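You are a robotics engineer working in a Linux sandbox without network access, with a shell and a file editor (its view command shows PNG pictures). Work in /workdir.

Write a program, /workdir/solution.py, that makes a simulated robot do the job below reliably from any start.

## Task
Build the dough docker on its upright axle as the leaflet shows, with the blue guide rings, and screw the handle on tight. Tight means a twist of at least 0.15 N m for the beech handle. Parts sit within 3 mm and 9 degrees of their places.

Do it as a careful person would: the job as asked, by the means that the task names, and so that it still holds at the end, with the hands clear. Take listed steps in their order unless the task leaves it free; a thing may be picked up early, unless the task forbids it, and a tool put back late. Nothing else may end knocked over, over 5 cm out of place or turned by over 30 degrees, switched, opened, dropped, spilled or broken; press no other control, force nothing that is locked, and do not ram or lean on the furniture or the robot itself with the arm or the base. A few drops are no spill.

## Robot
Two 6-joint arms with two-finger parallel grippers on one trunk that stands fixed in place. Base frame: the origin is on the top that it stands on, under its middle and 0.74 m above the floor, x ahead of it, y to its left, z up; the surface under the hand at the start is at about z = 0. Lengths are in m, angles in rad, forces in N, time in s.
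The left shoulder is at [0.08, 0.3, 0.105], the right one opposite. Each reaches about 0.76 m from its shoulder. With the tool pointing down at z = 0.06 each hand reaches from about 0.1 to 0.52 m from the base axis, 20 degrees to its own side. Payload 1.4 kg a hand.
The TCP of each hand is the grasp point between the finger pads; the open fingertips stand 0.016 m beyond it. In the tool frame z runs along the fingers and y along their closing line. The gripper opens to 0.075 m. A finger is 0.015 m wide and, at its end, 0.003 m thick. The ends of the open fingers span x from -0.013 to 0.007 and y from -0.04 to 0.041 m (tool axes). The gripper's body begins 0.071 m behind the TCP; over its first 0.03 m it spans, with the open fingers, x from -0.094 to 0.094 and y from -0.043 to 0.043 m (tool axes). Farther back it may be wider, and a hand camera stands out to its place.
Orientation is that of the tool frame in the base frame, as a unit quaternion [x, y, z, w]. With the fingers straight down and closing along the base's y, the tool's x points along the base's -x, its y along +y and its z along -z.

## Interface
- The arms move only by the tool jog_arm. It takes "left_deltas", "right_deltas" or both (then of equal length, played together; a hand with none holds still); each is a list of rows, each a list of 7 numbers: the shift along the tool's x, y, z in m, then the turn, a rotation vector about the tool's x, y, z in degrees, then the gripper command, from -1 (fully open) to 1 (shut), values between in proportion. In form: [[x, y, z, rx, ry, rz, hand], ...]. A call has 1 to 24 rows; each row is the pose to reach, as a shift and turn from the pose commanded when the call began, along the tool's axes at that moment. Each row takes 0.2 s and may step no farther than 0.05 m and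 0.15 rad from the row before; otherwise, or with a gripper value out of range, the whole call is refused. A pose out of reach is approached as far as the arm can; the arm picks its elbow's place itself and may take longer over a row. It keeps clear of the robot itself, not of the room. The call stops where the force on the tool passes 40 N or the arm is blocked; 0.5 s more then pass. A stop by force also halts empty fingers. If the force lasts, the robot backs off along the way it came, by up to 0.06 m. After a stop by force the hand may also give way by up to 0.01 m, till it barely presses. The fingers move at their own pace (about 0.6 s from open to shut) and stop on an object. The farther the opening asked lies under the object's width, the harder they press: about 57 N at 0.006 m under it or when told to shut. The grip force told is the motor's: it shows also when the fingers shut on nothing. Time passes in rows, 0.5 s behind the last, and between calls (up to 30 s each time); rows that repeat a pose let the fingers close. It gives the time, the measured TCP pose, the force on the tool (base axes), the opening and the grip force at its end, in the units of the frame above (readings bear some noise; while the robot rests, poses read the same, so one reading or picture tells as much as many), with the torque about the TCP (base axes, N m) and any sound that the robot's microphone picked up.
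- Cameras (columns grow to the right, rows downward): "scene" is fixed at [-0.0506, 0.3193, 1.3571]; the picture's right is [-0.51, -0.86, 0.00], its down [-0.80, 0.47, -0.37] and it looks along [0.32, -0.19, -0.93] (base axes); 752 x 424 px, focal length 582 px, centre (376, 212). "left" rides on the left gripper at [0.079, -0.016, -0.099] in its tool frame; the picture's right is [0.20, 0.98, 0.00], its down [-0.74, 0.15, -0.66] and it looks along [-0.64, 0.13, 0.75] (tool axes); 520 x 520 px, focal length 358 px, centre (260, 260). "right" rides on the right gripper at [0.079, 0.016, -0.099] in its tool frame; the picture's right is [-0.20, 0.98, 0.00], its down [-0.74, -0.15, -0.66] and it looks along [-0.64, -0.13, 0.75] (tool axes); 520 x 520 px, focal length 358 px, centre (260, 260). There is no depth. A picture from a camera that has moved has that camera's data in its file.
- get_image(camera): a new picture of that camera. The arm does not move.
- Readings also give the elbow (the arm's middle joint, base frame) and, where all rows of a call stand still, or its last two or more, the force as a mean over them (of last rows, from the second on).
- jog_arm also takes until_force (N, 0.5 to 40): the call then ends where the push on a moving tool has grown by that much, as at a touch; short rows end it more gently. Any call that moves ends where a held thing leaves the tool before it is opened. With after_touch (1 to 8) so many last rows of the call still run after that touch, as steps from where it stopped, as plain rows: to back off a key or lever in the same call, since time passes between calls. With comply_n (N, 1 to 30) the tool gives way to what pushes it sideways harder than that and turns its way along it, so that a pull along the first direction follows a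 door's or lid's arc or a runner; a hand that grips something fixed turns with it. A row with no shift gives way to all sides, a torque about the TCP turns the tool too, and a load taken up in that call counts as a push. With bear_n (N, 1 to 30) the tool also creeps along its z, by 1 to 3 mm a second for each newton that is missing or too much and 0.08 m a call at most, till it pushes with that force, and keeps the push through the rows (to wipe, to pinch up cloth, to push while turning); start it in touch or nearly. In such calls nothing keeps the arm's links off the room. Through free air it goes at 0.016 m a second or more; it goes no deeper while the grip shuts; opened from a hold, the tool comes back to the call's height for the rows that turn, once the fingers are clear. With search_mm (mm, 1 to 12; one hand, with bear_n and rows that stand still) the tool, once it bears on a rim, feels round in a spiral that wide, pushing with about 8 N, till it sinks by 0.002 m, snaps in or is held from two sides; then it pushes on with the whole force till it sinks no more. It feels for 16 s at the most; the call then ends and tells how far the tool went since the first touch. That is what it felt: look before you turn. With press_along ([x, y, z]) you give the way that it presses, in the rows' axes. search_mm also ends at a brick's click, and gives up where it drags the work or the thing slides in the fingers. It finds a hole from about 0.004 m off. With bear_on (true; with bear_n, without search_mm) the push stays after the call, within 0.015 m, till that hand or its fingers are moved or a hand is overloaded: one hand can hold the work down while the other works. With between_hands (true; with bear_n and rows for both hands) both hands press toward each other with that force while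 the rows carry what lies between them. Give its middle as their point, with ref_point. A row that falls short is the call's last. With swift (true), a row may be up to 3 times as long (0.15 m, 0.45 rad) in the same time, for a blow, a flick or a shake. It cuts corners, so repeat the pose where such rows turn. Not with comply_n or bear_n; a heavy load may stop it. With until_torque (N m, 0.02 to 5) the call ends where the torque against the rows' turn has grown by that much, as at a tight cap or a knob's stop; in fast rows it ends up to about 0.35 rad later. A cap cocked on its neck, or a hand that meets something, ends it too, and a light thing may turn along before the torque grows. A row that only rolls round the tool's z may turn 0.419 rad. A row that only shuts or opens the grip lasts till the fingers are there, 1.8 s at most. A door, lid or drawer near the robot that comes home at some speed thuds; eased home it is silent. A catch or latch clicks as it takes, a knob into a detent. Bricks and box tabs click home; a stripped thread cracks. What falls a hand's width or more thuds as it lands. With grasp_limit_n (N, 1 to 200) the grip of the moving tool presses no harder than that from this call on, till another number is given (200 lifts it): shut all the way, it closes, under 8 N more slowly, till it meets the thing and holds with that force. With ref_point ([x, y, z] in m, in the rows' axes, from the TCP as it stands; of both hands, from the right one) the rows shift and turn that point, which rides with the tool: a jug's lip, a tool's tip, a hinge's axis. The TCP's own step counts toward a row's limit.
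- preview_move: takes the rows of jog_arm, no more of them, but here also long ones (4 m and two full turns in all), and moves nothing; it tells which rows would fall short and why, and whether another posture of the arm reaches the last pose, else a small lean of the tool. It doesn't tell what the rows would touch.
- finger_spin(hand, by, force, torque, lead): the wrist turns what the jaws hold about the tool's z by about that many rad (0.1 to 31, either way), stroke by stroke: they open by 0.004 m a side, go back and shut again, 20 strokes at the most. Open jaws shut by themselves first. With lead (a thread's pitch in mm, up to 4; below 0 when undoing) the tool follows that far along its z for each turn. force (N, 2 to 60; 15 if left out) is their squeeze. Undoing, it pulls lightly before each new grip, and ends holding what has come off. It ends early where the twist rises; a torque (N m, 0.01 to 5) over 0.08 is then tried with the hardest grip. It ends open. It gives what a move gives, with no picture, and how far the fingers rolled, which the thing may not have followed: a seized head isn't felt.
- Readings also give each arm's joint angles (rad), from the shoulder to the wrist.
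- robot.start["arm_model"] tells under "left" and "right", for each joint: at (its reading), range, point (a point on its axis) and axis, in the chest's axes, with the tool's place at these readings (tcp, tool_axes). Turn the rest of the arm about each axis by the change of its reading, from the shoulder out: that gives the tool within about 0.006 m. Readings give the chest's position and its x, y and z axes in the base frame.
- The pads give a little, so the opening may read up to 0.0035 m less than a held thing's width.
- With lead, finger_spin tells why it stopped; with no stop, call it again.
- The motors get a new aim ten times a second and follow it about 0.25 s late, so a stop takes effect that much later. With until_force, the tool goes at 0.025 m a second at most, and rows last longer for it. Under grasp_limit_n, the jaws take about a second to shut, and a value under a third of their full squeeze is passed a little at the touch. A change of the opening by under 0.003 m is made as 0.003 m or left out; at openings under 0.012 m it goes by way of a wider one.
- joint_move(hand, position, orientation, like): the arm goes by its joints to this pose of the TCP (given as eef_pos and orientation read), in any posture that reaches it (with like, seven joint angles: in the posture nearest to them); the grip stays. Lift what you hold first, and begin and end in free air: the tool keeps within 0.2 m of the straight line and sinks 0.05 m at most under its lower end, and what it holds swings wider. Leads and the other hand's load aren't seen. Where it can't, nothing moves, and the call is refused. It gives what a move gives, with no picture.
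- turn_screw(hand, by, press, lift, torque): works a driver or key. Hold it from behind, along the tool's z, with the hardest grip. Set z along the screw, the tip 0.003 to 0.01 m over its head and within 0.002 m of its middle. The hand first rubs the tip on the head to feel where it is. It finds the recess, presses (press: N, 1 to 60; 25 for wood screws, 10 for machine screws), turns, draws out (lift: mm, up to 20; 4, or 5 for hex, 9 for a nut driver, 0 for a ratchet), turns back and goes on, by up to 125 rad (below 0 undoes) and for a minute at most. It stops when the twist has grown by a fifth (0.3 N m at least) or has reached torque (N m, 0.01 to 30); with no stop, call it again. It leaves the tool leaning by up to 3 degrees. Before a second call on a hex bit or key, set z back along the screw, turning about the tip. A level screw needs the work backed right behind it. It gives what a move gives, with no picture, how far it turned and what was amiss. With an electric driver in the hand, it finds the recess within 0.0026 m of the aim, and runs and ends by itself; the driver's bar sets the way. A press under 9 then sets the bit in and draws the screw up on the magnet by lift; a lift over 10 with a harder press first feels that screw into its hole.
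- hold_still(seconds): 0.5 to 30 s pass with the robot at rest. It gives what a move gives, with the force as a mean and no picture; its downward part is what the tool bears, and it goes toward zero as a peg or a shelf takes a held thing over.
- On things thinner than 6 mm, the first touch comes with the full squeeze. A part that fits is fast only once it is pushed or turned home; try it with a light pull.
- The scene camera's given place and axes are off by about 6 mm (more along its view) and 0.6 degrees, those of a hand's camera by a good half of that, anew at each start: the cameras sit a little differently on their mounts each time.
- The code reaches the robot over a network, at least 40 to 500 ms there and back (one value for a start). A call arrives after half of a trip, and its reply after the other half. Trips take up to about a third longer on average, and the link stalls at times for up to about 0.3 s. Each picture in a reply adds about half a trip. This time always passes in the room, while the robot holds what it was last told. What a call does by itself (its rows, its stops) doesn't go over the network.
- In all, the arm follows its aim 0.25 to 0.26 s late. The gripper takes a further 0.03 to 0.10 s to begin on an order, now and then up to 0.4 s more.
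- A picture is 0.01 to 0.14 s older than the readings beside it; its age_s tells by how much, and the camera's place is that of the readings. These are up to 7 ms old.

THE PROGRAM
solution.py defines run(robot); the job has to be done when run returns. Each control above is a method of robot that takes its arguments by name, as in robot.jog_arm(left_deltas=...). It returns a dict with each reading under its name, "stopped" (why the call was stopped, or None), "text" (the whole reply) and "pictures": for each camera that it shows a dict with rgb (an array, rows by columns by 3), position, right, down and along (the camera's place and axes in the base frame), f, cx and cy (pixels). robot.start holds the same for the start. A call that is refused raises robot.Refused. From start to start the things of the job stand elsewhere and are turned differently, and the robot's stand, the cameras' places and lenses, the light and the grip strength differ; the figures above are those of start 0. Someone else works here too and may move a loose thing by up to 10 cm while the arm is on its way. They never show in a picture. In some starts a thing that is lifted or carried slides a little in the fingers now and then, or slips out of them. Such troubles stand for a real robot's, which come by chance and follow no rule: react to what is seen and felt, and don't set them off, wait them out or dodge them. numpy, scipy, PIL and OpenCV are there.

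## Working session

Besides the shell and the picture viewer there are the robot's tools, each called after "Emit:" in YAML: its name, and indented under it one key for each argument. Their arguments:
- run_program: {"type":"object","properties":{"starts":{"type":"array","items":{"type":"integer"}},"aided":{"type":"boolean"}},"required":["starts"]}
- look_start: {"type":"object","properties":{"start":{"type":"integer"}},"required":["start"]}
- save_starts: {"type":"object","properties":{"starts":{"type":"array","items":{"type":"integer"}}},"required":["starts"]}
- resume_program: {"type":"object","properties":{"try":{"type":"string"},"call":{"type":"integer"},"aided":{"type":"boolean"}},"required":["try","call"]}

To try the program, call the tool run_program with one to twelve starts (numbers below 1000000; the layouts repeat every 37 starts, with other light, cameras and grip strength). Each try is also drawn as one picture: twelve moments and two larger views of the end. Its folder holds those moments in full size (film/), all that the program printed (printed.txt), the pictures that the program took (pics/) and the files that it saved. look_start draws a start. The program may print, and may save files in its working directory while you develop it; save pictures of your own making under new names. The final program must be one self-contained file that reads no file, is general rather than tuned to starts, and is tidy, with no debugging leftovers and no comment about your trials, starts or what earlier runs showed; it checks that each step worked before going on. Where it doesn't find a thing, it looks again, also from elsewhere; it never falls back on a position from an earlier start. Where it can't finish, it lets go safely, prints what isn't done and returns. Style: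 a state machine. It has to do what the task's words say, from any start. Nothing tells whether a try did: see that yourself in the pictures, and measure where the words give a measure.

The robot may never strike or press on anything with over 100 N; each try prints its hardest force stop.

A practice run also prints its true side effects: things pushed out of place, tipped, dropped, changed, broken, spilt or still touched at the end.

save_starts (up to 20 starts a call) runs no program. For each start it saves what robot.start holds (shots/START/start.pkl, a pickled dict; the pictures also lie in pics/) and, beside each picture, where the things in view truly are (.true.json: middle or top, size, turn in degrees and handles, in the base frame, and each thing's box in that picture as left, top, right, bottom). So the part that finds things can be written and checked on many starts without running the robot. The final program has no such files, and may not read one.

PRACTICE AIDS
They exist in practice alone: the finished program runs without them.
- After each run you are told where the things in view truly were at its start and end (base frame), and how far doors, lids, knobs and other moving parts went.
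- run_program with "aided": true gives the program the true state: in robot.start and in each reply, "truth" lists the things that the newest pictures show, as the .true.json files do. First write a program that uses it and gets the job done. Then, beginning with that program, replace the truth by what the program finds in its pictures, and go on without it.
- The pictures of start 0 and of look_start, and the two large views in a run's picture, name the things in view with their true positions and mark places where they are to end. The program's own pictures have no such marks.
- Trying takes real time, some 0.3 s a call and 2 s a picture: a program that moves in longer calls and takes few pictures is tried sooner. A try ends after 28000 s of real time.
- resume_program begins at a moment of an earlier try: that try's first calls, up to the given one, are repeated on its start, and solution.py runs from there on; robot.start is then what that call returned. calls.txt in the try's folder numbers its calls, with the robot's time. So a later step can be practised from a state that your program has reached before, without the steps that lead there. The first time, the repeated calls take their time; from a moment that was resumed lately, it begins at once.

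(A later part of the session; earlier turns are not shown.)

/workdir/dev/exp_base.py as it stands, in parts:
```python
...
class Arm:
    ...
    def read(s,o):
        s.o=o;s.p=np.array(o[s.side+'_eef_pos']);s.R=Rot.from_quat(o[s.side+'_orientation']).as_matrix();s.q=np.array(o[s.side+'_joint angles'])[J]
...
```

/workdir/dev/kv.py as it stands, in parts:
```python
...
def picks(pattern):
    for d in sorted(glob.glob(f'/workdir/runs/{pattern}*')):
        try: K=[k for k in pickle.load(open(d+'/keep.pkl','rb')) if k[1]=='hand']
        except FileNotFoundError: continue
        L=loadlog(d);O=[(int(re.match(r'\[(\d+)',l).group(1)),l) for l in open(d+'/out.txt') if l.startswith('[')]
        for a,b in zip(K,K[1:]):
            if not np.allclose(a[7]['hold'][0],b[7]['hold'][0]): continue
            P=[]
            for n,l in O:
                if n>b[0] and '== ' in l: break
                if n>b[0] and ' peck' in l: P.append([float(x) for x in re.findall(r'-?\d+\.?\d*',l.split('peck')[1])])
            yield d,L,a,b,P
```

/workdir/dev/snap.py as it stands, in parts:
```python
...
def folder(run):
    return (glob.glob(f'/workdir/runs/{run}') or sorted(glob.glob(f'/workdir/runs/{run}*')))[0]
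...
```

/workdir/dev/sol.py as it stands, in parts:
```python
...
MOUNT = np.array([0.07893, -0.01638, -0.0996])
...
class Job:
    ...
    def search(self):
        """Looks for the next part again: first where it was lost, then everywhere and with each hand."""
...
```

Emit:
run_program:
  starts: [116,146,180,150,155,163,169,171,172,184,161,156]
  aided: true

```text
start 116: the program ran to its end; ended at 766 s after 445 calls; force stops 0; side effects: none; picture: runs/020_start116/film.png
truly, at the start (base frame, m): blue guide ring middle [0.147, 0.027, 0.006], turned 100.0 degrees; white studded wheel middle [0.43, -0.328, 0.007], turned -9.0 degrees; black spacer middle [0.301, 0.098, 0.006], turned -8.0 degrees; white studded wheel middle [0.524, -0.168, 0.007], turned -59.0 degrees; black spacer middle [0.251, 0.063, 0.006], turned 161.0 degrees; white studded wheel middle [0.235, -0.251, 0.007], turned 178.0 degrees; black spacer middle [0.356, 0.04, 0.006], turned -86.0 degrees; white studded wheel middle [0.278, -0.028, 0.007], turned -44.0 degrees; blue guide ring middle [0.587, -0.056, 0.006], turned -135.0 degrees; brass collar middle [0.544, -0.002, 0.005], turned 177.0 degrees; beech handle middle [0.63, -0.012, 0.015], turned 131.0 degrees; dough docker leaflet middle [0.426, 0.256, 0.133], turned -45.0 degrees; red guide ring middle [0.223, 0.18, 0.006], turned 135.0 degrees; docker axle middle [0.371, -0.081, 0.108], turned -45.0 degrees; black mustard pot middle [0.598, -0.435, 0.021], turned 45.0 degrees; red guide ring middle [0.608, -0.141, 0.006], turned 135.0 degrees
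truly, at the end (base frame, m): blue guide ring middle [0.371, -0.082, 0.082], turned 62.0 degrees; white studded wheel middle [0.371, -0.082, 0.12], turned 31.0 degrees; white studded wheel middle [0.371, -0.082, 0.095], turned -38.0 degrees; white studded wheel middle [0.372, -0.081, 0.169], turned -111.0 degrees; white studded wheel middle [0.371, -0.082, 0.144], turned -70.0 degrees; blue guide ring middle [0.372, -0.081, 0.182], turned -119.0 degrees; brass collar middle [0.371, -0.082, 0.192], turned 145.0 degrees; beech handle middle [0.666, 0.017, 0.014], turned 36.0 degrees; dough docker leaflet middle [0.426, 0.256, 0.133], turned -45.0 degrees
pick: the jaws missed the handle
There is no handle to be had.
Not done: handle, screwing

start 146: the program ran to its end; ended at 489 s after 305 calls; force stops 0; side effects: none; picture: runs/020_start146/film.png
truly, at the start (base frame, m): blue guide ring middle [0.396, 0.283, 0.006], turned -6.0 degrees; white studded wheel middle [0.294, 0.356, 0.007], turned -82.0 degrees; black spacer middle [0.389, 0.543, 0.006], turned -75.0 degrees; white studded wheel middle [0.223, 0.274, 0.007], turned 179.0 degrees; black spacer middle [0.287, 0.256, 0.006], turned -130.0 degrees; white studded wheel middle [0.294, 0.577, 0.007], turned 90.0 degrees; white studded wheel middle [0.438, 0.62, 0.007], turned -152.0 degrees; blue guide ring middle [0.483, 0.398, 0.006], turned -11.0 degrees; brass collar middle [0.314, 0.187, 0.005], turned -50.0 degrees; beech handle middle [0.271, 0.427, 0.015], turned -121.0 degrees; round wooden spice caddy middle [0.375, -0.23, 0.017], turned -90.0 degrees; spice caddy leaflet middle [0.634, -0.25, 0.133], turned -90.0 degrees; docker axle middle [0.355, 0.43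, 0.108], turned -90.0 degrees; beige coriander pot middle [0.37, -0.06, 0.021], turned 0.0 degrees; green fennel pot middle [0.455, -0.06, 0.021], turned 0.0 degrees; red guide ring middle [0.435, 0.72, 0.006], turned 90.0 degrees
truly, at the end (base frame, m): blue guide ring middle [0.355, 0.43, 0.083], turned 27.0 degrees; white studded wheel middle [0.294, 0.356, 0.007], turned -82.0 degrees; white studded wheel middle [0.356, 0.43, 0.145], turned -60.0 degrees; white studded wheel middle [0.355, 0.43, 0.12], turned 66.0 degrees; white studded wheel middle [0.355, 0.431, 0.095], turned -164.0 degrees; blue guide ring middle [0.483, 0.398, 0.006], turned -11.0 degrees; brass collar middle [0.314, 0.187, 0.005], turned -50.0 degrees; beech handle middle [0.271, 0.427, 0.015], turned -121.0 degrees; docker axle middle [0.355, 0.43, 0.108], turned -90.0 degrees
There is no spacer to be had.
Not done: spacer, wheel, blue ring, collar, handle, screwing

start 180: the program ran to its end; ended at 1060 s after 554 calls; force stops 0; side effects: none; picture: runs/020_start180/film.png
truly, at the start (base frame, m): blue guide ring middle [0.201, 0.116, 0.006], turned 141.0 degrees; white studded wheel middle [0.076, -0.098, 0.007], turned -13.0 degrees; black spacer middle [0.473, 0.082, 0.006], turned 121.0 degrees; white studded wheel middle [0.355, -0.192, 0.007], turned 170.0 degrees; black spacer middle [0.226, -0.232, 0.006], turned -7.0 degrees; white studded wheel middle [0.367, 0.061, 0.007], turned 129.0 degrees; black spacer middle [0.249, 0.241, 0.006], turned -159.0 degrees; white studded wheel middle [0.058, 0.117, 0.007], turned -142.0 degrees; blue guide ring middle [0.397, -0.103, 0.006], turned -91.0 degrees; brass collar middle [0.244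, 0.026, 0.005], turned -28.0 degrees; beech handle middle [0.559, 0.041, 0.015], turned -177.0 degrees; dough docker leaflet middle [0.342, 0.342, 0.133], turned -45.0 degrees; black mustard pot middle [0.527, -0.364, 0.021], turned 45.0 degrees; red guide ring middle [0.152, 0.251, 0.006], turned 135.0 degrees; brown cumin pot middle [0.587, -0.311, 0.021], turned 45.0 degrees; red chilli pot middle [0.598, -0.407, 0.021], turned 45.0 degrees
truly, at the end (base frame, m): blue guide ring middle [0.3, -0.011, 0.182], turned 114.0 degrees; white studded wheel middle [0.3, -0.011, 0.144], turned -100.0 degrees; white studded wheel middle [0.3, -0.011, 0.095], turned 173.0 degrees; white studded wheel middle [0.3, -0.011, 0.12], turned -146.0 degrees; blue guide ring middle [0.3, -0.01, 0.082], turned -69.0 degrees; beech handle middle [0.301, -0.011, 0.236], turned 124.0 degrees; dough docker leaflet middle [0.342, 0.342, 0.133], turned -45.0 degrees; red guide ring middle [0.152, 0.251, 0.006], turned 135.0 degrees
The handle took 4.0 turns and a twist of 0.64 N m.
The docker is built and its handle is tight.

start 150: the program ran to its end; ended at 1585 s after 1138 calls; force stops 0; side effects: none; picture: runs/020_start150/film.png
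truly, at the start (base frame, m): blue guide ring middle [0.319, 0.497, 0.006], turned 4.0 degrees; white studded wheel middle [0.346, 0.406, 0.007], turned 114.0 degrees; white studded wheel middle [0.148, 0.376, 0.007], turned -167.0 degrees; black spacer middle [0.231, 0.294, 0.006], turned 173.0 degrees; white studded wheel middle [0.334, 0.295, 0.007], turned 37.0 degrees; black spacer middle [0.169, 0.244, 0.006], turned 106.0 degrees; white studded wheel middle [0.215, 0.481, 0.007], turned 6.0 degrees; blue guide ring middle [0.111, 0.127, 0.006], turned 124.0 degrees; brass collar middle [0.246, 0.2, 0.005], turned -6.0 degrees; beech handle middle [0.484, 0.277, 0.015], turned 8.0 degrees; spice caddy leaflet middle [0.534, -0.3, 0.133], turned -90.0 degrees; round wooden spice caddy middle [0.275, -0.28, 0.017], turned -90.0 degrees; red guide ring middle [0.335, 0.67, 0.006], turned 90.0 degrees; green fennel pot middle [0.355, -0.11, 0.021], turned 0.0 degrees; beige coriander pot middle [0.27, -0.11, 0.021], turned 0.0 degrees; docker axle middle [0.255, 0.38, 0.108], turned -90.0 degrees
truly, at the end (base frame, m): blue guide ring middle [0.255, 0.38, 0.083], turned 3.0 degrees; white studded wheel middle [0.254, 0.38, 0.145], turned 34.0 degrees; white studded wheel middle [0.255, 0.381, 0.17], turned -133.0 degrees; white studded wheel middle [0.255, 0.381, 0.095], turned 63.0 degrees; white studded wheel middle [0.255, 0.381, 0.12], turned -27.0 degrees; blue guide ring middle [0.277, 0.09, 0.006], turned 120.0 degrees; brass collar middle [0.246, 0.2, 0.005], turned -6.0 degrees; beech handle middle [0.484, 0.277, 0.015], turned 8.0 degrees; docker axle middle [0.255, 0.38, 0.108], turned -90.0 degrees; round wooden spice caddy middle [0.275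, -0.28, 0.017], turned -90.0 degrees; red guide ring middle [0.335, 0.67, 0.006], turned 90.0 degrees
pick: the left arm fell short
recover: the left arm fell short
mount: the part slipped out of the left hand
pick: the left hand does not get down to the table
pick: the left hand does not get down to the table
mount: the blue ring does not go on the axle
mount: the blue ring does not go on the axle
mount: the blue ring does not go on the axle
mount: the blue ring does not go on the axle
mount: the blue ring does not go on the axle
mount: the blue ring does not go on the axle
Not done: blue ring, collar, handle, screwing

start 155: the program ran to its end; ended at 720 s after 342 calls; force stops 0; side effects: none; picture: runs/020_start155/film.png
truly, at the start (base frame, m): blue guide ring middle [0.452, -0.017, 0.006], turned -167.0 degrees; white studded wheel middle [0.424, 0.167, 0.007], turned 147.0 degrees; black spacer middle [0.595, -0.027, 0.006], turned 56.0 degrees; white studded wheel middle [0.186, -0.131, 0.007], turned 85.0 degrees; black spacer middle [0.358, -0.121, 0.006], turned -154.0 degrees; white studded wheel middle [0.193, 0.194, 0.007], turned 164.0 degrees; black spacer middle [0.249, 0.002, 0.006], turned -130.0 degrees; white studded wheel middle [0.35, 0.331, 0.007], turned -41.0 degrees; blue guide ring middle [0.281, -0.08, 0.006], turned -171.0 degrees; brass collar middle [0.131, 0.249, 0.005], turned -2.0 degrees; beech handle middle [0.482, -0.093, 0.015], turned -9.0 degrees; red guide ring middle [0.435, 0.32, 0.006], turned 90.0 degrees; yellow turmeric pot middle [0.425, -0.39, 0.021], turned 0.0 degrees; brown cumin pot middle [0.345, -0.385, 0.021], turned 0.0 degrees; white salt pot middle [0.505, -0.385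, 0.021], turned 0.0 degrees; red guide ring middle [0.48, -0.18, 0.006], turned 90.0 degrees
truly, at the end (base frame, m): blue guide ring middle [0.452, -0.017, 0.006], turned -167.0 degrees; white studded wheel middle [0.355, 0.03, 0.145], turned 123.0 degrees; black spacer middle [0.688, -0.027, 0.006], turned 60.0 degrees; white studded wheel middle [0.354, 0.03, 0.12], turned 115.0 degrees; black spacer middle [0.354, 0.03, 0.107], turned -140.0 degrees; white studded wheel middle [0.193, 0.194, 0.007], turned 164.0 degrees; black spacer middle [0.355, 0.031, 0.132], turned -117.0 degrees; white studded wheel middle [0.354, 0.03, 0.095], turned -90.0 degrees; blue guide ring middle [0.355, 0.031, 0.083], turned -151.0 degrees; brass collar middle [0.131, 0.249, 0.005], turned -2.0 degrees; beech handle middle [0.482, -0.093, 0.015], turned -9.0 degrees; red chilli pot middle [0.285, -0.46, 0.021], turned 0.0 degrees; black mustard pot middle [0.265, -0.38, 0.021], turned 0.0 degrees; brown cumin pot middle [0.345, -0.385, 0.021], turned 0.0 degrees; beige coriander pot middle [0.37, -0.46, 0.021], turned 0.0 degrees; round wooden spice caddy middle [0.375, -0.63, 0.017], turned -90.0 degrees
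There is no spacer to be had.
Not done: spacer, wheel, blue ring, collar, handle, screwing

start 163: the program ran to its end; ended at 994 s after 672 calls; force stops 0; side effects: none; picture: runs/020_start163/film.png
truly, at the start (base frame, m): blue guide ring middle [0.413, 0.568, 0.006], turned -108.0 degrees; white studded wheel middle [0.202, 0.333, 0.007], turned 117.0 degrees; black spacer middle [0.366, 0.43, 0.006], turned 20.0 degrees; white studded wheel middle [0.32, 0.27, 0.007], turned -47.0 degrees; black spacer middle [0.388, 0.354, 0.006], turned -98.0 degrees; black spacer middle [0.535, 0.301, 0.006], turned 114.0 degrees; white studded wheel middle [0.207, 0.659, 0.007], turned -162.0 degrees; blue guide ring middle [0.276, 0.567, 0.006], turned -85.0 degrees; brass collar middle [0.318, 0.367, 0.005], turned 30.0 degrees; beech handle middle [0.265, 0.185, 0.015], turned 174.0 degrees; round wooden spice caddy middle [0.325, -0.23, 0.017], turned -90.0 degrees; spice caddy leaflet middle [0.584, -0.25, 0.133], turned -90.0 degrees; red guide ring middle [0.385, 0.72, 0.006], turned 90.0 degrees; docker axle middle [0.305, 0.43, 0.108], turned -90.0 degrees; green fennel pot middle [0.405, -0.06, 0.021], turned 0.0 degrees; beige coriander pot middle [0.32, -0.06, 0.021], turned 0.0 degrees
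truly, at the end (base frame, m): blue guide ring middle [0.304, 0.43, 0.182], turned -101.0 degrees; white studded wheel middle [0.304, 0.43, 0.144], turned 96.0 degrees; white studded wheel middle [0.305, 0.43, 0.12], turned -3.0 degrees; white studded wheel middle [0.304, 0.43, 0.095], turned 151.0 degrees; blue guide ring middle [0.305, 0.429, 0.082], turned -111.0 degrees; beech handle middle [0.305, 0.43, 0.236], turned -156.0 degrees; round wooden spice caddy middle [0.325, -0.23, 0.017], turned -90.0 degrees
The handle took 4.2 turns and a twist of 0.66 N m.
The docker is built and its handle is tight.

start 169: the program ran to its end; ended at 839 s after 592 calls; force stops 0; side effects: none; picture: runs/020_start169/film.png
truly, at the start (base frame, m): blue guide ring middle [0.227, 0.349, 0.006], turned -55.0 degrees; white studded wheel middle [0.416, 0.268, 0.007], turned 41.0 degrees; black spacer middle [0.237, 0.483, 0.006], turned -118.0 degrees; white studded wheel middle [0.586, 0.308, 0.007], turned -19.0 degrees; black spacer middle [0.28, 0.27, 0.006], turned 116.0 degrees; white studded wheel middle [0.115, 0.432, 0.007], turned -17.0 degrees; black spacer middle [0.379, 0.187, 0.006], turned 92.0 degrees; white studded wheel middle [0.34, 0.577, 0.007], turned -138.0 degrees; blue guide ring middle [0.347, 0.092, 0.006], turned 62.0 degrees; brass collar middle [0.189, 0.203, 0.005], turned 15.0 degrees; beech handle middle [0.477, 0.459, 0.015], turned -70.0 degrees; round wooden spice caddy middle [0.375, -0.28, 0.017], turned -90.0 degrees; beige coriander pot middle [0.37, -0.11, 0.021], turned 0.0 degrees; green fennel pot middle [0.455, -0.11, 0.021], turned 0.0 degrees; spice caddy leaflet middle [0.634, -0.3, 0.133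], turned -90.0 degrees; red chilli pot middle [0.285, -0.11, 0.021], turned 0.0 degrees
truly, at the end (base frame, m): blue guide ring middle [0.355, 0.381, 0.182], turned -97.0 degrees; white studded wheel middle [0.354, 0.38, 0.095], turned 59.0 degrees; white studded wheel middle [0.354, 0.38, 0.144], turned 4.0 degrees; white studded wheel middle [0.355, 0.38, 0.12], turned -168.0 degrees; blue guide ring middle [0.355, 0.38, 0.082], turned 109.0 degrees; beech handle middle [0.355, 0.38, 0.236], turned 171.0 degrees; round wooden spice caddy middle [0.375, -0.28, 0.017], turned -90.0 degrees
The handle took 4.0 turns and a twist of 0.65 N m.
The docker is built and its handle is tight.

start 171: the program ran to its end; ended at 763 s after 425 calls; force stops 0; side effects: none; picture: runs/020_start171/film.png
truly, at the start (base frame, m): blue guide ring middle [0.509, 0.276, 0.006], turned -8.0 degrees; white studded wheel middle [0.174, 0.347, 0.007], turned -5.0 degrees; black spacer middle [0.253, 0.36, 0.006], turned 120.0 degrees; white studded wheel middle [0.34, 0.242, 0.007], turned 63.0 degrees; black spacer middle [0.131, 0.509, 0.006], turned -11.0 degrees; white studded wheel middle [0.225, 0.67, 0.007], turned -17.0 degrees; black spacer middle [0.298, 0.569, 0.006], turned 124.0 degrees; white studded wheel middle [0.387, 0.692, 0.007], turned 103.0 degrees; blue guide ring middle [0.403, 0.601, 0.006], turned -78.0 degrees; brass collar middle [0.074, 0.661, 0.005], turned 179.0 degrees; beech handle middle [0.223, 0.176, 0.015], turned 85.0 degrees; red guide ring middle [0.43, 0.27, 0.006], turned 90.0 degrees; round wooden spice caddy middle [0.325, -0.18, 0.017], turned -90.0 degrees; spice caddy leaflet middle [0.584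, -0.2, 0.133], turned -90.0 degrees; docker axle middle [0.305, 0.48, 0.108], turned -90.0 degrees; yellow turmeric pot middle [0.375, 0.06, 0.021], turned 0.0 degrees
truly, at the end (base frame, m): blue guide ring middle [0.305, 0.481, 0.182], turned 48.0 degrees; white studded wheel middle [0.305, 0.479, 0.169], turned -35.0 degrees; white studded wheel middle [0.305, 0.48, 0.12], turned 112.0 degrees; white studded wheel middle [0.305, 0.479, 0.095], turned -47.0 degrees; white studded wheel middle [0.305, 0.479, 0.144], turned 92.0 degrees; blue guide ring middle [0.306, 0.48, 0.082], turned -58.0 degrees; brass collar middle [0.074, 0.661, 0.005], turned 179.0 degrees; beech handle middle [0.223, 0.176, 0.015], turned 85.0 degrees; docker axle middle [0.305, 0.48, 0.108], turned -90.0 degrees
There is no collar to be had.
Not done: collar, handle, screwing

start 172: the program ran to its end; ended at 821 s after 546 calls; force stops 0; side effects: none; picture: runs/020_start172/film.png
truly, at the start (base frame, m): blue guide ring middle [0.305, 0.535, 0.006], turned -115.0 degrees; white studded wheel middle [0.212, 0.351, 0.007], turned -53.0 degrees; white studded wheel middle [0.547, 0.313, 0.007], turned -109.0 degrees; black spacer middle [0.431, 0.459, 0.006], turned -117.0 degrees; white studded wheel middle [0.412, 0.582, 0.007], turned -70.0 degrees; black spacer middle [0.439, 0.346, 0.006], turned -165.0 degrees; white studded wheel middle [0.303, 0.708, 0.007], turned 54.0 degrees; blue guide ring middle [0.201, 0.199, 0.006], turned -82.0 degrees; brass collar middle [0.467, 0.502, 0.005], turned -1.0 degrees; beech handle middle [0.391, 0.19, 0.015], turned 29.0 degrees; round wooden spice caddy middle [0.375, -0.23, 0.017], turned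 -90.0 degrees; spice caddy leaflet middle [0.634, -0.25, 0.133], turned -90.0 degrees; beige coriander pot middle [0.37, -0.06, 0.021], turned 0.0 degrees; docker axle middle [0.355, 0.43, 0.108], turned -90.0 degrees; green fennel pot middle [0.455, -0.06, 0.021], turned 0.0 degrees; red chilli pot middle [0.285, -0.06, 0.021], turned 0.0 degrees
truly, at the end (base frame, m): blue guide ring middle [0.354, 0.43, 0.182], turned -41.0 degrees; white studded wheel middle [0.354, 0.43, 0.095], turned -95.0 degrees; white studded wheel middle [0.355, 0.43, 0.144], turned -86.0 degrees; white studded wheel middle [0.354, 0.43, 0.12], turned 13.0 degrees; blue guide ring middle [0.355, 0.43, 0.082], turned -80.0 degrees; beech handle middle [0.355, 0.43, 0.236], turned -159.0 degrees
The handle took 4.0 turns and a twist of 0.64 N m.
The docker is built and its handle is tight.

start 184: the program ran to its end; ended at 871 s after 576 calls; force stops 0; side effects: none; picture: runs/020_start184/film.png
truly, at the start (base frame, m): blue guide ring middle [0.443, 0.485, 0.006], turned 1.0 degrees; white studded wheel middle [0.271, 0.578, 0.007], turned -87.0 degrees; black spacer middle [0.173, 0.562, 0.006], turned 51.0 degrees; white studded wheel middle [0.393, 0.291, 0.007], turned 57.0 degrees; black spacer middle [0.515, 0.385, 0.006], turned 71.0 degrees; white studded wheel middle [0.447, 0.569, 0.007], turned -134.0 degrees; black spacer middle [0.294, 0.256, 0.006], turned 122.0 degrees; white studded wheel middle [0.182, 0.692, 0.007], turned -60.0 degrees; blue guide ring middle [0.346, 0.131, 0.006], turned -93.0 degrees; brass collar middle [0.368, 0.226, 0.005], turned 84.0 degrees; beech handle middle [0.253, 0.418, 0.015], turned 47.0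 degrees; round wooden spice caddy middle [0.375, -0.23, 0.017], turned -90.0 degrees; docker axle middle [0.355, 0.43, 0.108], turned -90.0 degrees; red guide ring middle [0.48, 0.22, 0.006], turned 90.0 degrees; spice caddy leaflet middle [0.634, -0.25, 0.133], turned -90.0 degrees; red chilli pot middle [0.285, -0.06, 0.021], turned 0.0 degrees
truly, at the end (base frame, m): blue guide ring middle [0.354, 0.43, 0.182], turned 51.0 degrees; white studded wheel middle [0.354, 0.43, 0.144], turned -116.0 degrees; white studded wheel middle [0.354, 0.43, 0.12], turned 76.0 degrees; white studded wheel middle [0.355, 0.43, 0.169], turned -138.0 degrees; white studded wheel middle [0.354, 0.43, 0.095], turned -112.0 degrees; blue guide ring middle [0.355, 0.431, 0.082], turned -43.0 degrees; beech handle middle [0.355, 0.43, 0.236], turned -156.0 degrees; round wooden spice caddy middle [0.375, -0.23, 0.017], turned -90.0 degrees
The handle took 4.2 turns and a twist of 0.46 N m.
The docker is built and its handle is tight.

start 161: the program ran to its end; ended at 913 s after 553 calls; force stops 0; side effects: none; picture: runs/020_start161/film.png
truly, at the start (base frame, m): blue guide ring middle [0.217, 0.012, 0.006], turned 36.0 degrees; white studded wheel middle [0.238, -0.222, 0.007], turned 46.0 degrees; black spacer middle [0.29, 0.12, 0.006], turned 145.0 degrees; white studded wheel middle [0.33, -0.349, 0.007], turned -128.0 degrees; black spacer middle [0.278, -0.117, 0.006], turned 179.0 degrees; white studded wheel middle [0.439, -0.047, 0.007], turned -123.0 degrees; black spacer middle [0.29, 0.006, 0.006], turned -5.0 degrees; white studded wheel middle [0.347, -0.188, 0.007], turned 149.0 degrees; blue guide ring middle [0.446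, -0.148, 0.006], turned -151.0 degrees; brass collar middle [0.373, 0.087, 0.005], turned 153.0 degrees; beech handle middle [0.54, -0.12, 0.015], turned 127.0 degrees; red guide ring middle [0.435, 0.22, 0.006], turned 90.0 degrees; red guide ring middle [0.48, -0.28, 0.006], turned 90.0 degrees; yellow turmeric pot middle [0.425, -0.49, 0.021], turned 0.0 degrees; brown cumin pot middle [0.345, -0.485, 0.021], turned 0.0 degrees; dough docker leaflet middle [0.613, 0.187, 0.133], turned -94.0 degrees
truly, at the end (base frame, m): blue guide ring middle [0.355, -0.07, 0.082], turned 40.0 degrees; white studded wheel middle [0.355, -0.07, 0.144], turned 109.0 degrees; white studded wheel middle [0.354, -0.07, 0.12], turned -83.0 degrees; white studded wheel middle [0.355, -0.07, 0.169], turned -155.0 degrees; black spacer middle [0.354, -0.07, 0.107], turned -8.0 degrees; white studded wheel middle [0.354, -0.07, 0.095], turned 146.0 degrees; blue guide ring middle [0.355, -0.07, 0.182], turned -136.0 degrees; brass collar middle [0.355, -0.07, 0.192], turned 139.0 degrees; beech handle middle [0.355, -0.07, 0.236], turned -148.0 degrees; black mustard pot middle [0.265, -0.48, 0.021], turned 0.0 degrees; red chilli pot middle [0.285, -0.56, 0.021], turned 0.0 degrees; brown cumin pot middle [0.345, -0.485, 0.021], turned 0.0 degrees; beige coriander pot middle [0.37, -0.56, 0.021], turned 0.0 degrees; yellow turmeric pot middle [0.425, -0.49, 0.021], turned 0.0 degrees; green fennel pot middle [0.455, -0.56, 0.021], turned 0.0 degrees
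The handle took 4.1 turns and a twist of 0.61 N m.
The docker is built and its handle is tight.

start 156: the program ran to its end; ended at 851 s after 557 calls; force stops 0; side effects: none; picture: runs/020_start156/film.png
truly, at the start (base frame, m): blue guide ring middle [0.431, 0.07, 0.006], turned -116.0 degrees; white studded wheel middle [0.488, -0.145, 0.007], turned -21.0 degrees; black spacer middle [0.439, -0.069, 0.006], turned -58.0 degrees; white studded wheel middle [0.307, -0.3, 0.007], turned 158.0 degrees; black spacer middle [0.22, 0.097, 0.006], turned -85.0 degrees; white studded wheel middle [0.255, 0.186, 0.007], turned -94.0 degrees; black spacer middle [0.446, -0.021, 0.006], turned 105.0 degrees; white studded wheel middle [0.341, 0.057, 0.007], turned -73.0 degrees; blue guide ring middle [0.151, -0.046, 0.006], turned -46.0 degrees; brass collar middle [0.267, -0.175, 0.005], turned 99.0 degrees; beech handle middle [0.242, -0.015, 0.015], turned 79.0 degrees; red guide ring middle [0.435, 0.22, 0.006], turned 90.0 degrees; red guide ring middle [0.48, -0.28, 0.006], turned 90.0 degrees; yellow turmeric pot middle [0.425, -0.49, 0.021], turned 0.0 degrees; brown cumin pot middle [0.345, -0.485, 0.021], turned 0.0 degrees; dough docker leaflet middle [0.607, 0.184, 0.133], turned -87.0 degrees
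truly, at the end (base frame, m): blue guide ring middle [0.355, -0.07, 0.182], turned 90.0 degrees; white studded wheel middle [0.355, -0.07, 0.144], turned -12.0 degrees; white studded wheel middle [0.354, -0.07, 0.169], turned -163.0 degrees; white studded wheel middle [0.354, -0.07, 0.12], turned -84.0 degrees; black spacer middle [0.355, -0.07, 0.132], turned 133.0 degrees; white studded wheel middle [0.354, -0.07, 0.095], turned -88.0 degrees; blue guide ring middle [0.355, -0.069, 0.082], turned -24.0 degrees; beech handle middle [0.355, -0.07, 0.236], turned -146.0 degrees; black mustard pot middle [0.265, -0.48, 0.021], turned 0.0 degrees; red chilli pot middle [0.285, -0.56, 0.021], turned 0.0 degrees; brown cumin pot middle [0.345, -0.485, 0.021], turned 0.0 degrees; beige coriander pot middle [0.37, -0.56, 0.021], turned 0.0 degrees; yellow turmeric pot middle [0.425, -0.49, 0.021], turned 0.0 degrees; green fennel pot middle [0.455, -0.56, 0.021], turned 0.0 degrees
mount: the part slipped out of the left hand
The handle took 4.0 turns and a twist of 0.61 N m.
The docker is built and its handle is tight.
```

```bash
cd /workdir/dev; cat > brief.py <<'EOF'
# brief.py RUN [from [to]] : the try's notes, a line for each choice
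import re,sys,snap
d=snap.folder(sys.argv[1]);lo=int(sys.argv[2]) if len(sys.argv)>2 else 0;hi=int(sys.argv[3]) if len(sys.argv)>3 else 9999;W=int(sys.argv[4]) if len(sys.argv)>4 else 330
for b in open(d+'/out.txt').read().split('== CHOOSE')[1:]:
    m=re.search(r'\[(\d+)\]',b)
    if not m or not lo<=int(m.group(1))<=hi: continue
    ls=[re.sub(r'^\[\d+\] *','',l) for l in b.splitlines()[1:] if not re.search(r'== PICK|== MOUNT|== CHECK|^\[\d+\] *$'+('' if W>400 else '|sink'),l)]
    t=re.sub(r'\s+',' ',' | '.join(ls));t=re.sub(r'(\.\d{3})\d',r'\1',t).replace('.000','').replace('[ ','[').replace(' ]',']')
    print(m.group(),t[:W])
EOF
tail -qn1 ../runs/020*/out.txt | cut -c1-50 | tr '\n' ' '; echo; echo 116; python brief.py 020_start116 330 | head -8; echo 146; grep builders ../runs/020_start146/out.txt | cut -c1-700; python brief.py 020_start146 0 9999 150 | head -14; echo 171;  grep builders ../runs/020_start171/out.txt | cut -c1-700; python brief.py 020_start171 320 9999 200| head -5; echo 155; python brief.py 020_start155 240 9999 260 | head -6
```

```text
[446] cpu 66.1874 MB 399 [306] cpu 53.6575 MB 376 [1139] cpu 39.9421 MB 320 [343] cpu 60.7290 MB 385 [558] cpu 35.7128 MB 321 [554] cpu 42.0524 MB 312 [673] cpu 63.2534 MB 371 [593] cpu 34.1438 MB 306 [426] cpu 50.7167 MB 394 [547] cpu 37.9257 MB 309 [555] cpu 39.7701 MB 301 [577] cpu 35.2240 MB 316 
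116
[340] plan right handle [0.635 -0.018] [0. 5. -36.] -6.200 0.595 None | handle [0.633 -0.013 127.5] 0.973 | handle [1. 1. 0.7 0.2 0.] | handle [1. 1. 0.7 0.2 0.] | shut 0 | LOST handle [0.633 -0.013] | TROUBLE the jaws missed the handle | == RECOVER ['handle']
[359] == SEARCH ['handle'] | handle [0.671 0.009 129.656] 0.925
[362] == SEARCH ['handle'] | handle [0.670 0.008 131.49] 0.965
[364] == SEARCH ['handle'] | handle [0.671 0.009 127.825] 0.958
[368] == SEARCH ['handle'] | handle [0.670 0.008 131.4] 0.961
[371] == SEARCH ['handle'] | handle [0.670 0.008 131.4] 0.961
[377] == SEARCH ['handle'] | handle [0.670 0.007 132.3] 0.953
[380] == SEARCH ['handle'] | handle [0.670 0.007 132.3] 0.953
146
[76] builders ['left'] [('blue ring', 86, [0.396, 0.289]), ('blue ring', 86, [0.483, 0.405]), ('red ring', 43, [0.48, 0.225]), ('red ring', 48, [0.434, 0.729]), ('wheel', 19, [0.222, 0.279]), ('wheel', 89, [0.293, 0.362]), ('wheel', 58, [0.292, 0.584]), ('wheel', 65, [0.437, 0.628]), ('spacer', 96, [0.287, 0.261]), ('collar', 64, [0.314, 0.191]), ('collar', 1, [0.257, 0.415]), ('spacer', 34, [0.389, 0.55]), ('handle', 0, [0.271, 0.434])]
[76] plan left blue ring [0.396 0.289] [354. 33. 0.] -10.100 0.432 None | weed collar [0.256 0.415] 2 | fit [-1.5 0.4 0.9] 0.972 | fit [-1.3 0.1 1.] 0.944 
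[102] plan left wheel [0.436 0.628] [36. 33. 0.] -10.200 0.432 None | fit [-0.5 -0.4 0.5] 0.952 | fit [-1.1 -0.8 0.9] 0.845 | shut 0.052 | tip [0. -0.447] [
[128] plan left spacer [0.388 0.550] [24. 33. 0.] -10.100 0.432 None | fit [-2. -1.3 2.] 1 | fit [-1.9 -1.9 1.9] 1 | shut 0.022 | tip [0. -0.258] [-0.9 1.2]
[154] plan left wheel [0.291 0.584] [48. 33. 0.] -10.100 0.432 None | fit [-0.2 -0.2 0.7] 0.833 | fit [0.5 0.4 0.4] 0.666 | shut 0.051 | tip [0. -0.022] [-0
[179] plan left spacer [0.286 0.260] [0. 33. 0.] -10 0.432 None | fit [-2.2 0.2 2.3] 0.986 | fit [-2.2 0.1 2.] 0.958 | shut 0.022 | tip [0. 0.220] [0.2 1.8]
[204] plan left wheel [0.222 0.280] [264. 33. 0.] -9.700 0.432 None | fit [-2. -1.1 0.9] 0.928 | fit [0.2 0.7 1.4] 0.833 | shut 0.053 | tip [0. 0.355] [0.8 
[230] == SEARCH ['spacer']
[233] == SEARCH ['spacer'] | weed spacer [0.291 0.338] 1 | weed collar [0.256 0.415] 1
[235] == SEARCH ['spacer']
[238] == SEARCH ['spacer']
[241] == SEARCH ['spacer']
[245] == SEARCH ['spacer']
[248] == SEARCH ['spacer']
[252] == SEARCH ['spacer']
171
[67] builders ['left'] [('blue ring', 37, [0.403, 0.604]), ('blue ring', 20, [0.512, 0.278]), ('red ring', 31, [0.386, 0.774]), ('red ring', 24, [0.432, 0.271]), ('wheel', 35, [0.224, 0.672]), ('wheel', 41, [0.387, 0.695]), ('wheel', 36, [0.174, 0.348]), ('wheel', 41, [0.341, 0.242]), ('spacer', 33, [0.131, 0.511]), ('spacer', 22, [0.299, 0.572]), ('spacer', 41, [0.253, 0.36]), ('collar', 1, [0.724, -0.442]), ('collar', 0, [0.697, -0.645]), ('collar', 19, [0.073, 0.665]), ('collar', 2, [0.407, 0.078]), ('handle', 0, [0.224, 0.179])]
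[322] plan left collar [0.071 0.662] [90. 33. 0.] -10.100 0.637 None | fit [0.9 3. -0.8] 0.416 | LOST collar [0.071 0.662]
[325] == SEARCH ['collar']
[327] == SEARCH ['collar']
[330] plan left collar [0.070 0.665] [90. 33. 0.] -10.100 0.637 None | fit [1.4 -0.3 -1.] 0.375 | LOST collar [0.070 0.665]
[333] == SEARCH ['collar']
155
[242] == SEARCH ['spacer']
[248] == SEARCH ['spacer']
[251] == SEARCH ['spacer']
[254] == SEARCH ['spacer']
[257] == SEARCH ['spacer']
[259] plan right spacer [0.499 -0.378] [114. -24. 0.] -3.900 None [0.25 0.03 0.349] | fit [4.7 0.5 0.] 0.208 | LOST spacer [0.499 -0.378]
```

```bash
cd /workdir/dev; python brief.py 020_start150 0 560 520
```

```text
[75] plan left blue ring [0.32 0.500] [24. 33. 0.] -10 0.397 None | fit [0.2 0.1 0.] 0.986 | sink 0.020 [0.9 -0.2 -0.] | fit [0.5 0.3 -0.2] 1 | sink 0 [-1.4 -0.3 -0.2] | shut 0.055 | sink 0.022 [0.8 0.5 -0.1] | tip [0. 0.167] [0.5 -0.3] | sink 0.004 [-0.5 -0.8 -0.6] | peck [0. 0.167] [0. 0.3 13.] | low [-0.1 1.5 0.5] | seat [-0.6 -0.5 1.3] 0.930 0.919
[101] plan left wheel [0.335 0.297] [0. 33. 0.] -10.200 0.397 None | fit [0.9 0.2 -0.6] 0.904 | sink 0.020 [-0.1 -0.3 -1.] | fit [0.9 0.1 -0.6] 0.892 | sink 0 [-0.1 0. -0.5] | shut 0.052 | sink 0.022 [0.3 -0.1 -1.5] | tip [0. -0.116] [-0.3 0.] | sink 0.004 [0.2 -0.1 -0.1] | peck [0. -0.116] [-0.6 -0.9 12.4] | low [-0.6 -0.9 -0.5] | seat [-0.4 0.3 0.4] 0.702 0.842
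[127] plan left spacer [0.232 0.295] [84. 33. 0.] -9.600 0.397 None | fit [0.1 -1.9 0.7] 0.791 | sink 0.020 [-0.7 -0.6 0.5] | fit [0.4 0.2 -1.5] 0.527 | sink 0 [-0.4 0.5 -0.7] | shut 0.022 | sink 0.022 [-0. -0.2 0.5] | tip [0. -0.925] [-2.2 -0.5] | sink 0.004 [0.2 -0.2 -0.9] | peck [0. -0.925] [0. 0.2 12.6] | low [-0.2 0.1 -0.1] | seat [-1. -0.1 1.9] 0.875 0.834
[153] plan left wheel [0.216 0.483] [54. 33. 0.] -10.100 0.397 None | fit [-0.2 0.2 0.4] 0.940 | sink 0.020 [1.4 0.7 -1.1] | fit [-0.2 0. 0.6] 0.892 | sink 0 [-0.4 -0.5 -0.2] | shut 0.053 | sink 0.022 [1.2 0.5 0.4] | tip [0. 0.120] [0.4 -0.3] | sink 0.004 [0.3 0. 0.6] | peck [0. 0.120] [-0.6 -1.2 12.9] | low [0.3 -0.3 -2.2] | seat [-0.3 -0.7 0.3] 0.750 0.868
[179] plan left spacer [0.125 0.469] [342. 33. 0.] -9.600 0.397 None | fit [-2.7 0.6 2.2] 1 | sink 0.020 [0.7 1.1 -0.4] | fit [-2.7 0.8 1.8] 1 | sink 0 [0.6 -0.6 0.4] | shut 0.022 | sink 0.022 [0.7 1.1 0.7] | tip [0. -0.168] [-0.4 -0.] | sink 0.004 [0.1 -0.4 -0.6] | peck [0. -0.168] [-0.7 -0.4 12.3] | low [0.6 0.2 -0.4] | seat [-0.6 -0.2 1.3] 0.861 0.862
[204] plan left wheel [0.347 0.408] [102. 33. 0.] -6.700 0.397 None | fit [-0.6 2.7 -2.9] 0.642 | sink 0.020 [0.3 -0.1 -0.5] | fit [-0.9 3.1 -2.1] 0.654 | sink 0 [-0.4 0.3 -0.] | shut 0.052 | sink 0.022 [0.5 0.9 -0.2] | tip [0. -0.442] [-0.9 -0.8] | sink 0.004 [-0.8 -0.1 -0.6] | peck [0. -0.442] [0.3 0. 12.] | low [-0.7 -1.3 -0.9] | seat [-0.6 0. -0.2] 0.678 0.865
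[230] plan left spacer [0.170 0.245] [54. 33. 0.] -7.700 0.397 None | fit [-1. -1.8 1.9] 0.902 | sink 0.020 [0.2 0.2 0.7] | fit [-0.8 -2. 1.6] 0.958 | sink 0 [-0. 0.3 0.6] | shut 0.022 | sink 0.022 [1.9 -0.3 0.3] | tip [0. -0.082] [-0.2 -0.3] | sink 0.004 [1.2 0.5 0.1] | peck [0. -0.082] [0.2 -0.3 13.9] | low [0.4 0.5 -1.5] | seat [-0.9 -0.5 0.5] 0.805 0.879
[255] plan left wheel [0.148 0.378] [348. 15. 0.] -1.200 None [0.25 0.57 0.] | TEXT ["left hand out of reach, approached as far as the arm can: row 2 (row 2: the arm would meet the robot's body; short by 0.031 m and 0.0 rad)"] | fit [0.2 0.1 0.2] 0.916 | TEXT ["left hand out of reach, approached as far as the arm can: row 1 (row 1: the arm would meet the robot's body; short by 0.007 m and 0.0 rad)"] | TROUBLE the left arm fell short | == RECOVER ['wheel'] | TEXT ['left hand out of reach, approached as far as the arm can:
[264] plan left wheel [0.149 0.378] [66. -24. 0.] 0.400 None [0.28 0.54 0.698] | fit [-0.2 0.1 -0.3] 0.773 | sink 0.020 [1.2 1.1 -3.7] | fit [-0.1 0.4 -0.5] 0.738 | sink 0 [-0. 1.3 -1.7] | shut 0.052 | == LAY ['wheel'] | sink 0 [0.6 1.7 0.7]
[282] plan left wheel [0.28 0.54] [6. 33. 0.] -10.200 0.397 None | fit [0.3 0.4 -0.5] 0.928 | sink 0.020 [0.7 -0.4 -2.9] | fit [0.2 0.9 -0.6] 0.892 | sink 0 [-0.1 -0.7 -0.6] | shut 0.052 | TROUBLE the part slipped out of the left hand | == SLIP ['wheel'] | seat [-0.6 0.1 -0.7] 0.607 0.879
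[301] plan left blue ring [0.111 0.128] [246. 33. 0.] -6.200 0.397 None | fit [0.8 1.6 3.] 0.986 | sink 0.020 [-0.1 -0.9 -3.6] | fit [1. 2.1 2.9] 0.986 | TEXT ["left hand out of reach, approached as far as the arm can: row 1 (row 1: the arm would meet the robot's body; short by 0.003 m and 0.0 rad)"] | sink 0 [2.1 -3.1 -4.2] | sink 0 [2.1 -3.1 -4.2] | TROUBLE the left hand does not get down to the table | == RECOVER ['blue ring']
[316] plan left blue ring [0.112 0.126] [312. 15. 0.] -9.300 None [0.28 0.09 0.] | fit [-0.6 1.3 2.5] 0.986 | sink 0.020 [0.9 -2.8 -1.9] | fit [-1.3 1.2 2.6] 0.986 | sink 0 [1.9 -4.8 0.4] | sink 0 [1.5 -4.9 0.8] | TROUBLE the left hand does not get down to the table | == RECOVER ['blue ring']
[330] plan left blue ring [0.110 0.125] [246. 15. 0.] -9.200 None [0.28 0.09 0.] | fit [-0.8 1.6 2.7] 1 | sink 0.020 [0.7 -3.7 -4.4] | fit [-0.1 1.9 2.8] 0.986 | sink 0 [1.4 -4.2 -0.9] | sink 0 [1.6 -4.4 -0.4] | shut 0.055 | == LAY ['blue ring'] | sink 0 [0.2 0.2 0.2]
[349] plan left blue ring [0.28 0.09] [318. 33. 0.] -10.200 0.397 None | fit [-5.2 2.2 1.4] 0.986 | sink 0.020 [0.3 -1.4 -6.4] | fit [-1.3 1. 1.] 0.986 | sink 0 [0.7 1.2 -2.8] | sink 0 [0.6 0.4 -1.9] | shut 0.055 | sink 0.022 [-0.9 -1. -1.2] | tip [0. -0.185] [-0.4 -0.5] | sink 0.004 [-2. -0.3 -7.5] | peck [0. -0.185] [-1.7 0.6 5.2] | sink 0.004 [-2.6 -1.1 -9.4] | peck [-1.6 -0.185] [-2.9 -0.1 4.3] | sink 0.004 [-2.9 -1. -9.6] | peck [1.6 -0.185] [-6.1 0. -1.1] | sink 0.004 [-3.1 -0.8 -10.1] | peck [0. 1.414] [-5.2 0.2 -
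[481] plan left blue ring [0.28 0.09] [318. 33. 0.] -10.200 0.397 None | fit [-1.1 0.8 1.2] 0.986 | sink 0.020 [2.6 -0.6 -3.] | fit [-1. 0.3 0.9] 0.972 | sink 0 [0.1 0.4 -4.7] | sink 0 [-0.3 -0.2 -4.4] | shut 0.055 | sink 0.022 [1.6 1.4 -2.4] | tip [0. -0.685] [-1.5 -0.6] | sink 0.004 [-1.8 -0.6 -7.2] | peck [0. -0.685] [-1.4 -0.2 5.7] | sink 0.004 [-2.3 -1.6 -9.1] | peck [-1.6 -0.685] [-3.3 0.4 4.8] | sink 0.004 [-3. -1.3 -10.5] | peck [1.6 -0.685] [-4.1 0.3 -0.5] | sink 0.004 [-3.2 -1.7 -9.8] | peck [0. 0.914] [-5.3 -0
```

```bash
cd /workdir/dev; ls; wc -l src/*.py; cat src/1_base.py
```

```text
a.png
brief.py
build.py
cams_006_start0.pkl
cams_006_start37.pkl
cams_006_start74.pkl
debug_tail.py
drops.py
e1.py
e2.py
e3.py
e4.py
ed.py
exp_base.py
fk2.py
grid.py
kin.py
kv.py
lay.py
layouts.pkl
m1.png
m2.png
mem.py
mkstates.py
mock.py
mont.py
moved.py
obs_006_start0.pkl
obs_006_start37.pkl
obs_006_start74.pkl
replay.py
resume.py
seats.pkl
selfcol.pkl
show.py
sim.py
simall.sh
snap.py
sol.py
src
st.py
state.pkl
states
survey.py
survey2.py
t1.py
t10.py
t11.py
t12.py
t13.py
t14.py
t15.py
t16.py
t17.py
t18.py
t19.py
t2.py
t20.py
t21.py
t22.py
t23.py
t24.py
t25.py
t26.py
t27.py
t28.py
t29.py
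t3.py
t30.py
t31.py
t32.py
t33.py
t34.py
t35.py
t36.py
t37.py
t38.py
t39.py
t4.py
t40.py
t41.py
t42.py
t43.py
t5.py
t50.py
t51.py
t52.py
t53.py
t54.py
t55.py
t56.py
t57.py
t58.py
t59.py
t6.py
t60.py
t7.py
t7b.py
t8.py
t9.py
util.py
vis0.py
x1.py
x2.py
x3.py
x4.py
x5.py
xp.py
  107 src/1_base.py
  298 src/2_vision.py
  291 src/3_arm.py
  401 src/4_world.py
  199 src/5_plan.py
  470 src/6_job.py
 1766 total
"""Builds the dough docker on its upright axle and screws its handle on.

The hand cameras find the parts and, from the same pictures, calibrate the arms. The wrists
cannot point straight down as high as the axle's tip, so each part is gripped with a leaning
hand, and the handle is turned in strokes that swing the whole hand round the axle.
Poses are pairs (position, rotation matrix) in the base frame; lengths are in metres.
"""
from collections import namedtuple
from contextlib import suppress
from enum import Enum, auto

import cv2
import numpy as np
from scipy.ndimage import distance_transform_edt, map_coordinates
from scipy.optimize import least_squares
from scipy.sparse.csgraph import dijkstra
from scipy.spatial.transform import Rotation

UP = np.array([0.0, 0.0, 1.0])
DEG = np.pi / 180

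# span is the width to grip, radius that of the outline which is measured in pictures, and
# feature the mix of red, green and blue in which the part stands out from its surroundings.
Disc = namedtuple("Disc", "span radius height colour feature")
DISCS = {
    "blue ring": Disc(0.056, 0.0278, 0.011, "blue", (-1, 0, 1)),
    "red ring": Disc(0.060, 0.0298, 0.011, "red", (1, -1.3, 0)),
    "wheel": Disc(0.054, 0.02065, 0.014, "white", (-0.3, 0, 1.3)),
    "spacer": Disc(0.024, 0.01195, 0.011, "dark", (-1, -0.3, 0)),
    "collar": Disc(0.021, 0.0105, 0.010, "brass", (0.7, 0.5, -1.9)),
}
STACK = ["blue ring", "wheel", "spacer", "wheel", "spacer", "wheel", "spacer", "wheel", "blue ring", "collar"]
BORE = 0.0056
SEAT_Z, SHOULDER_Z, TIP_Z = 0.077, 0.198, 0.211
SHAFT_RADIUS, TIP_RADIUS = 0.005, 0.004
HANDLE_LENGTH, HANDLE_RADIUS, HANDLE_FLATS = 0.072, 0.015, 0.026
LEAFLET_WIDTH, LEAFLET_HEIGHT, LEAFLET_SLOPE = 0.42, 0.265, 0.364
OPENING = 0.075
NO_LOAD = np.zeros((0, 4))


class Trouble(Exception):
    """A step cannot be done."""


class Stopped(Trouble):
    """An arm has not got to where it was sent."""


class Slipped(Trouble):
    """A part has left the hand."""


class NoWay(Trouble):
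    """There is no free path for an arm."""


def rot(vector):
    return Rotation.from_rotvec(vector).as_matrix()


def rotvec(matrix):
    return Rotation.from_matrix(matrix).as_rotvec()


def norm(vector):
    return np.linalg.norm(vector, axis=-1)


def unit(vector):
    return vector / np.maximum(norm(vector), 1e-12)[..., None]


def wrap(angle):
    return (angle + np.pi) % (2 * np.pi) - np.pi


def heading(yaw):
    return np.stack([np.cos(yaw), np.sin(yaw), np.zeros_like(yaw)], -1)


def azimuth(vector):
    return np.arctan2(vector[..., 1], vector[..., 0])


def circle(radius, z=0.0, count=12):
    return radius * heading(np.linspace(0, 2 * np.pi, count, endpoint=False)) + z * UP


def grid(*axes):
    return np.stack(np.meshgrid(*axes, indexing="ij"), -1).reshape(-1, len(axes))


def apply(matrix, vector):
    return np.einsum("...ij,...j->...i", matrix, vector)


def leaning(yaw, lean):
    """The tool pointing down, leant towards the heading yaw, with its closing line level."""
    yaw, lean = np.broadcast_arrays(yaw, lean)
    return Rotation.from_euler("ZY", np.stack([yaw, -lean], -1)).as_matrix() @ np.diag([-1.0, 1.0, -1.0])


def turn_onto(start, end):
    """The least rotation that takes one unit vector to another."""
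    axis = np.cross(start, end)
    return rot(unit(axis) * np.arctan2(norm(axis), start @ end))
```

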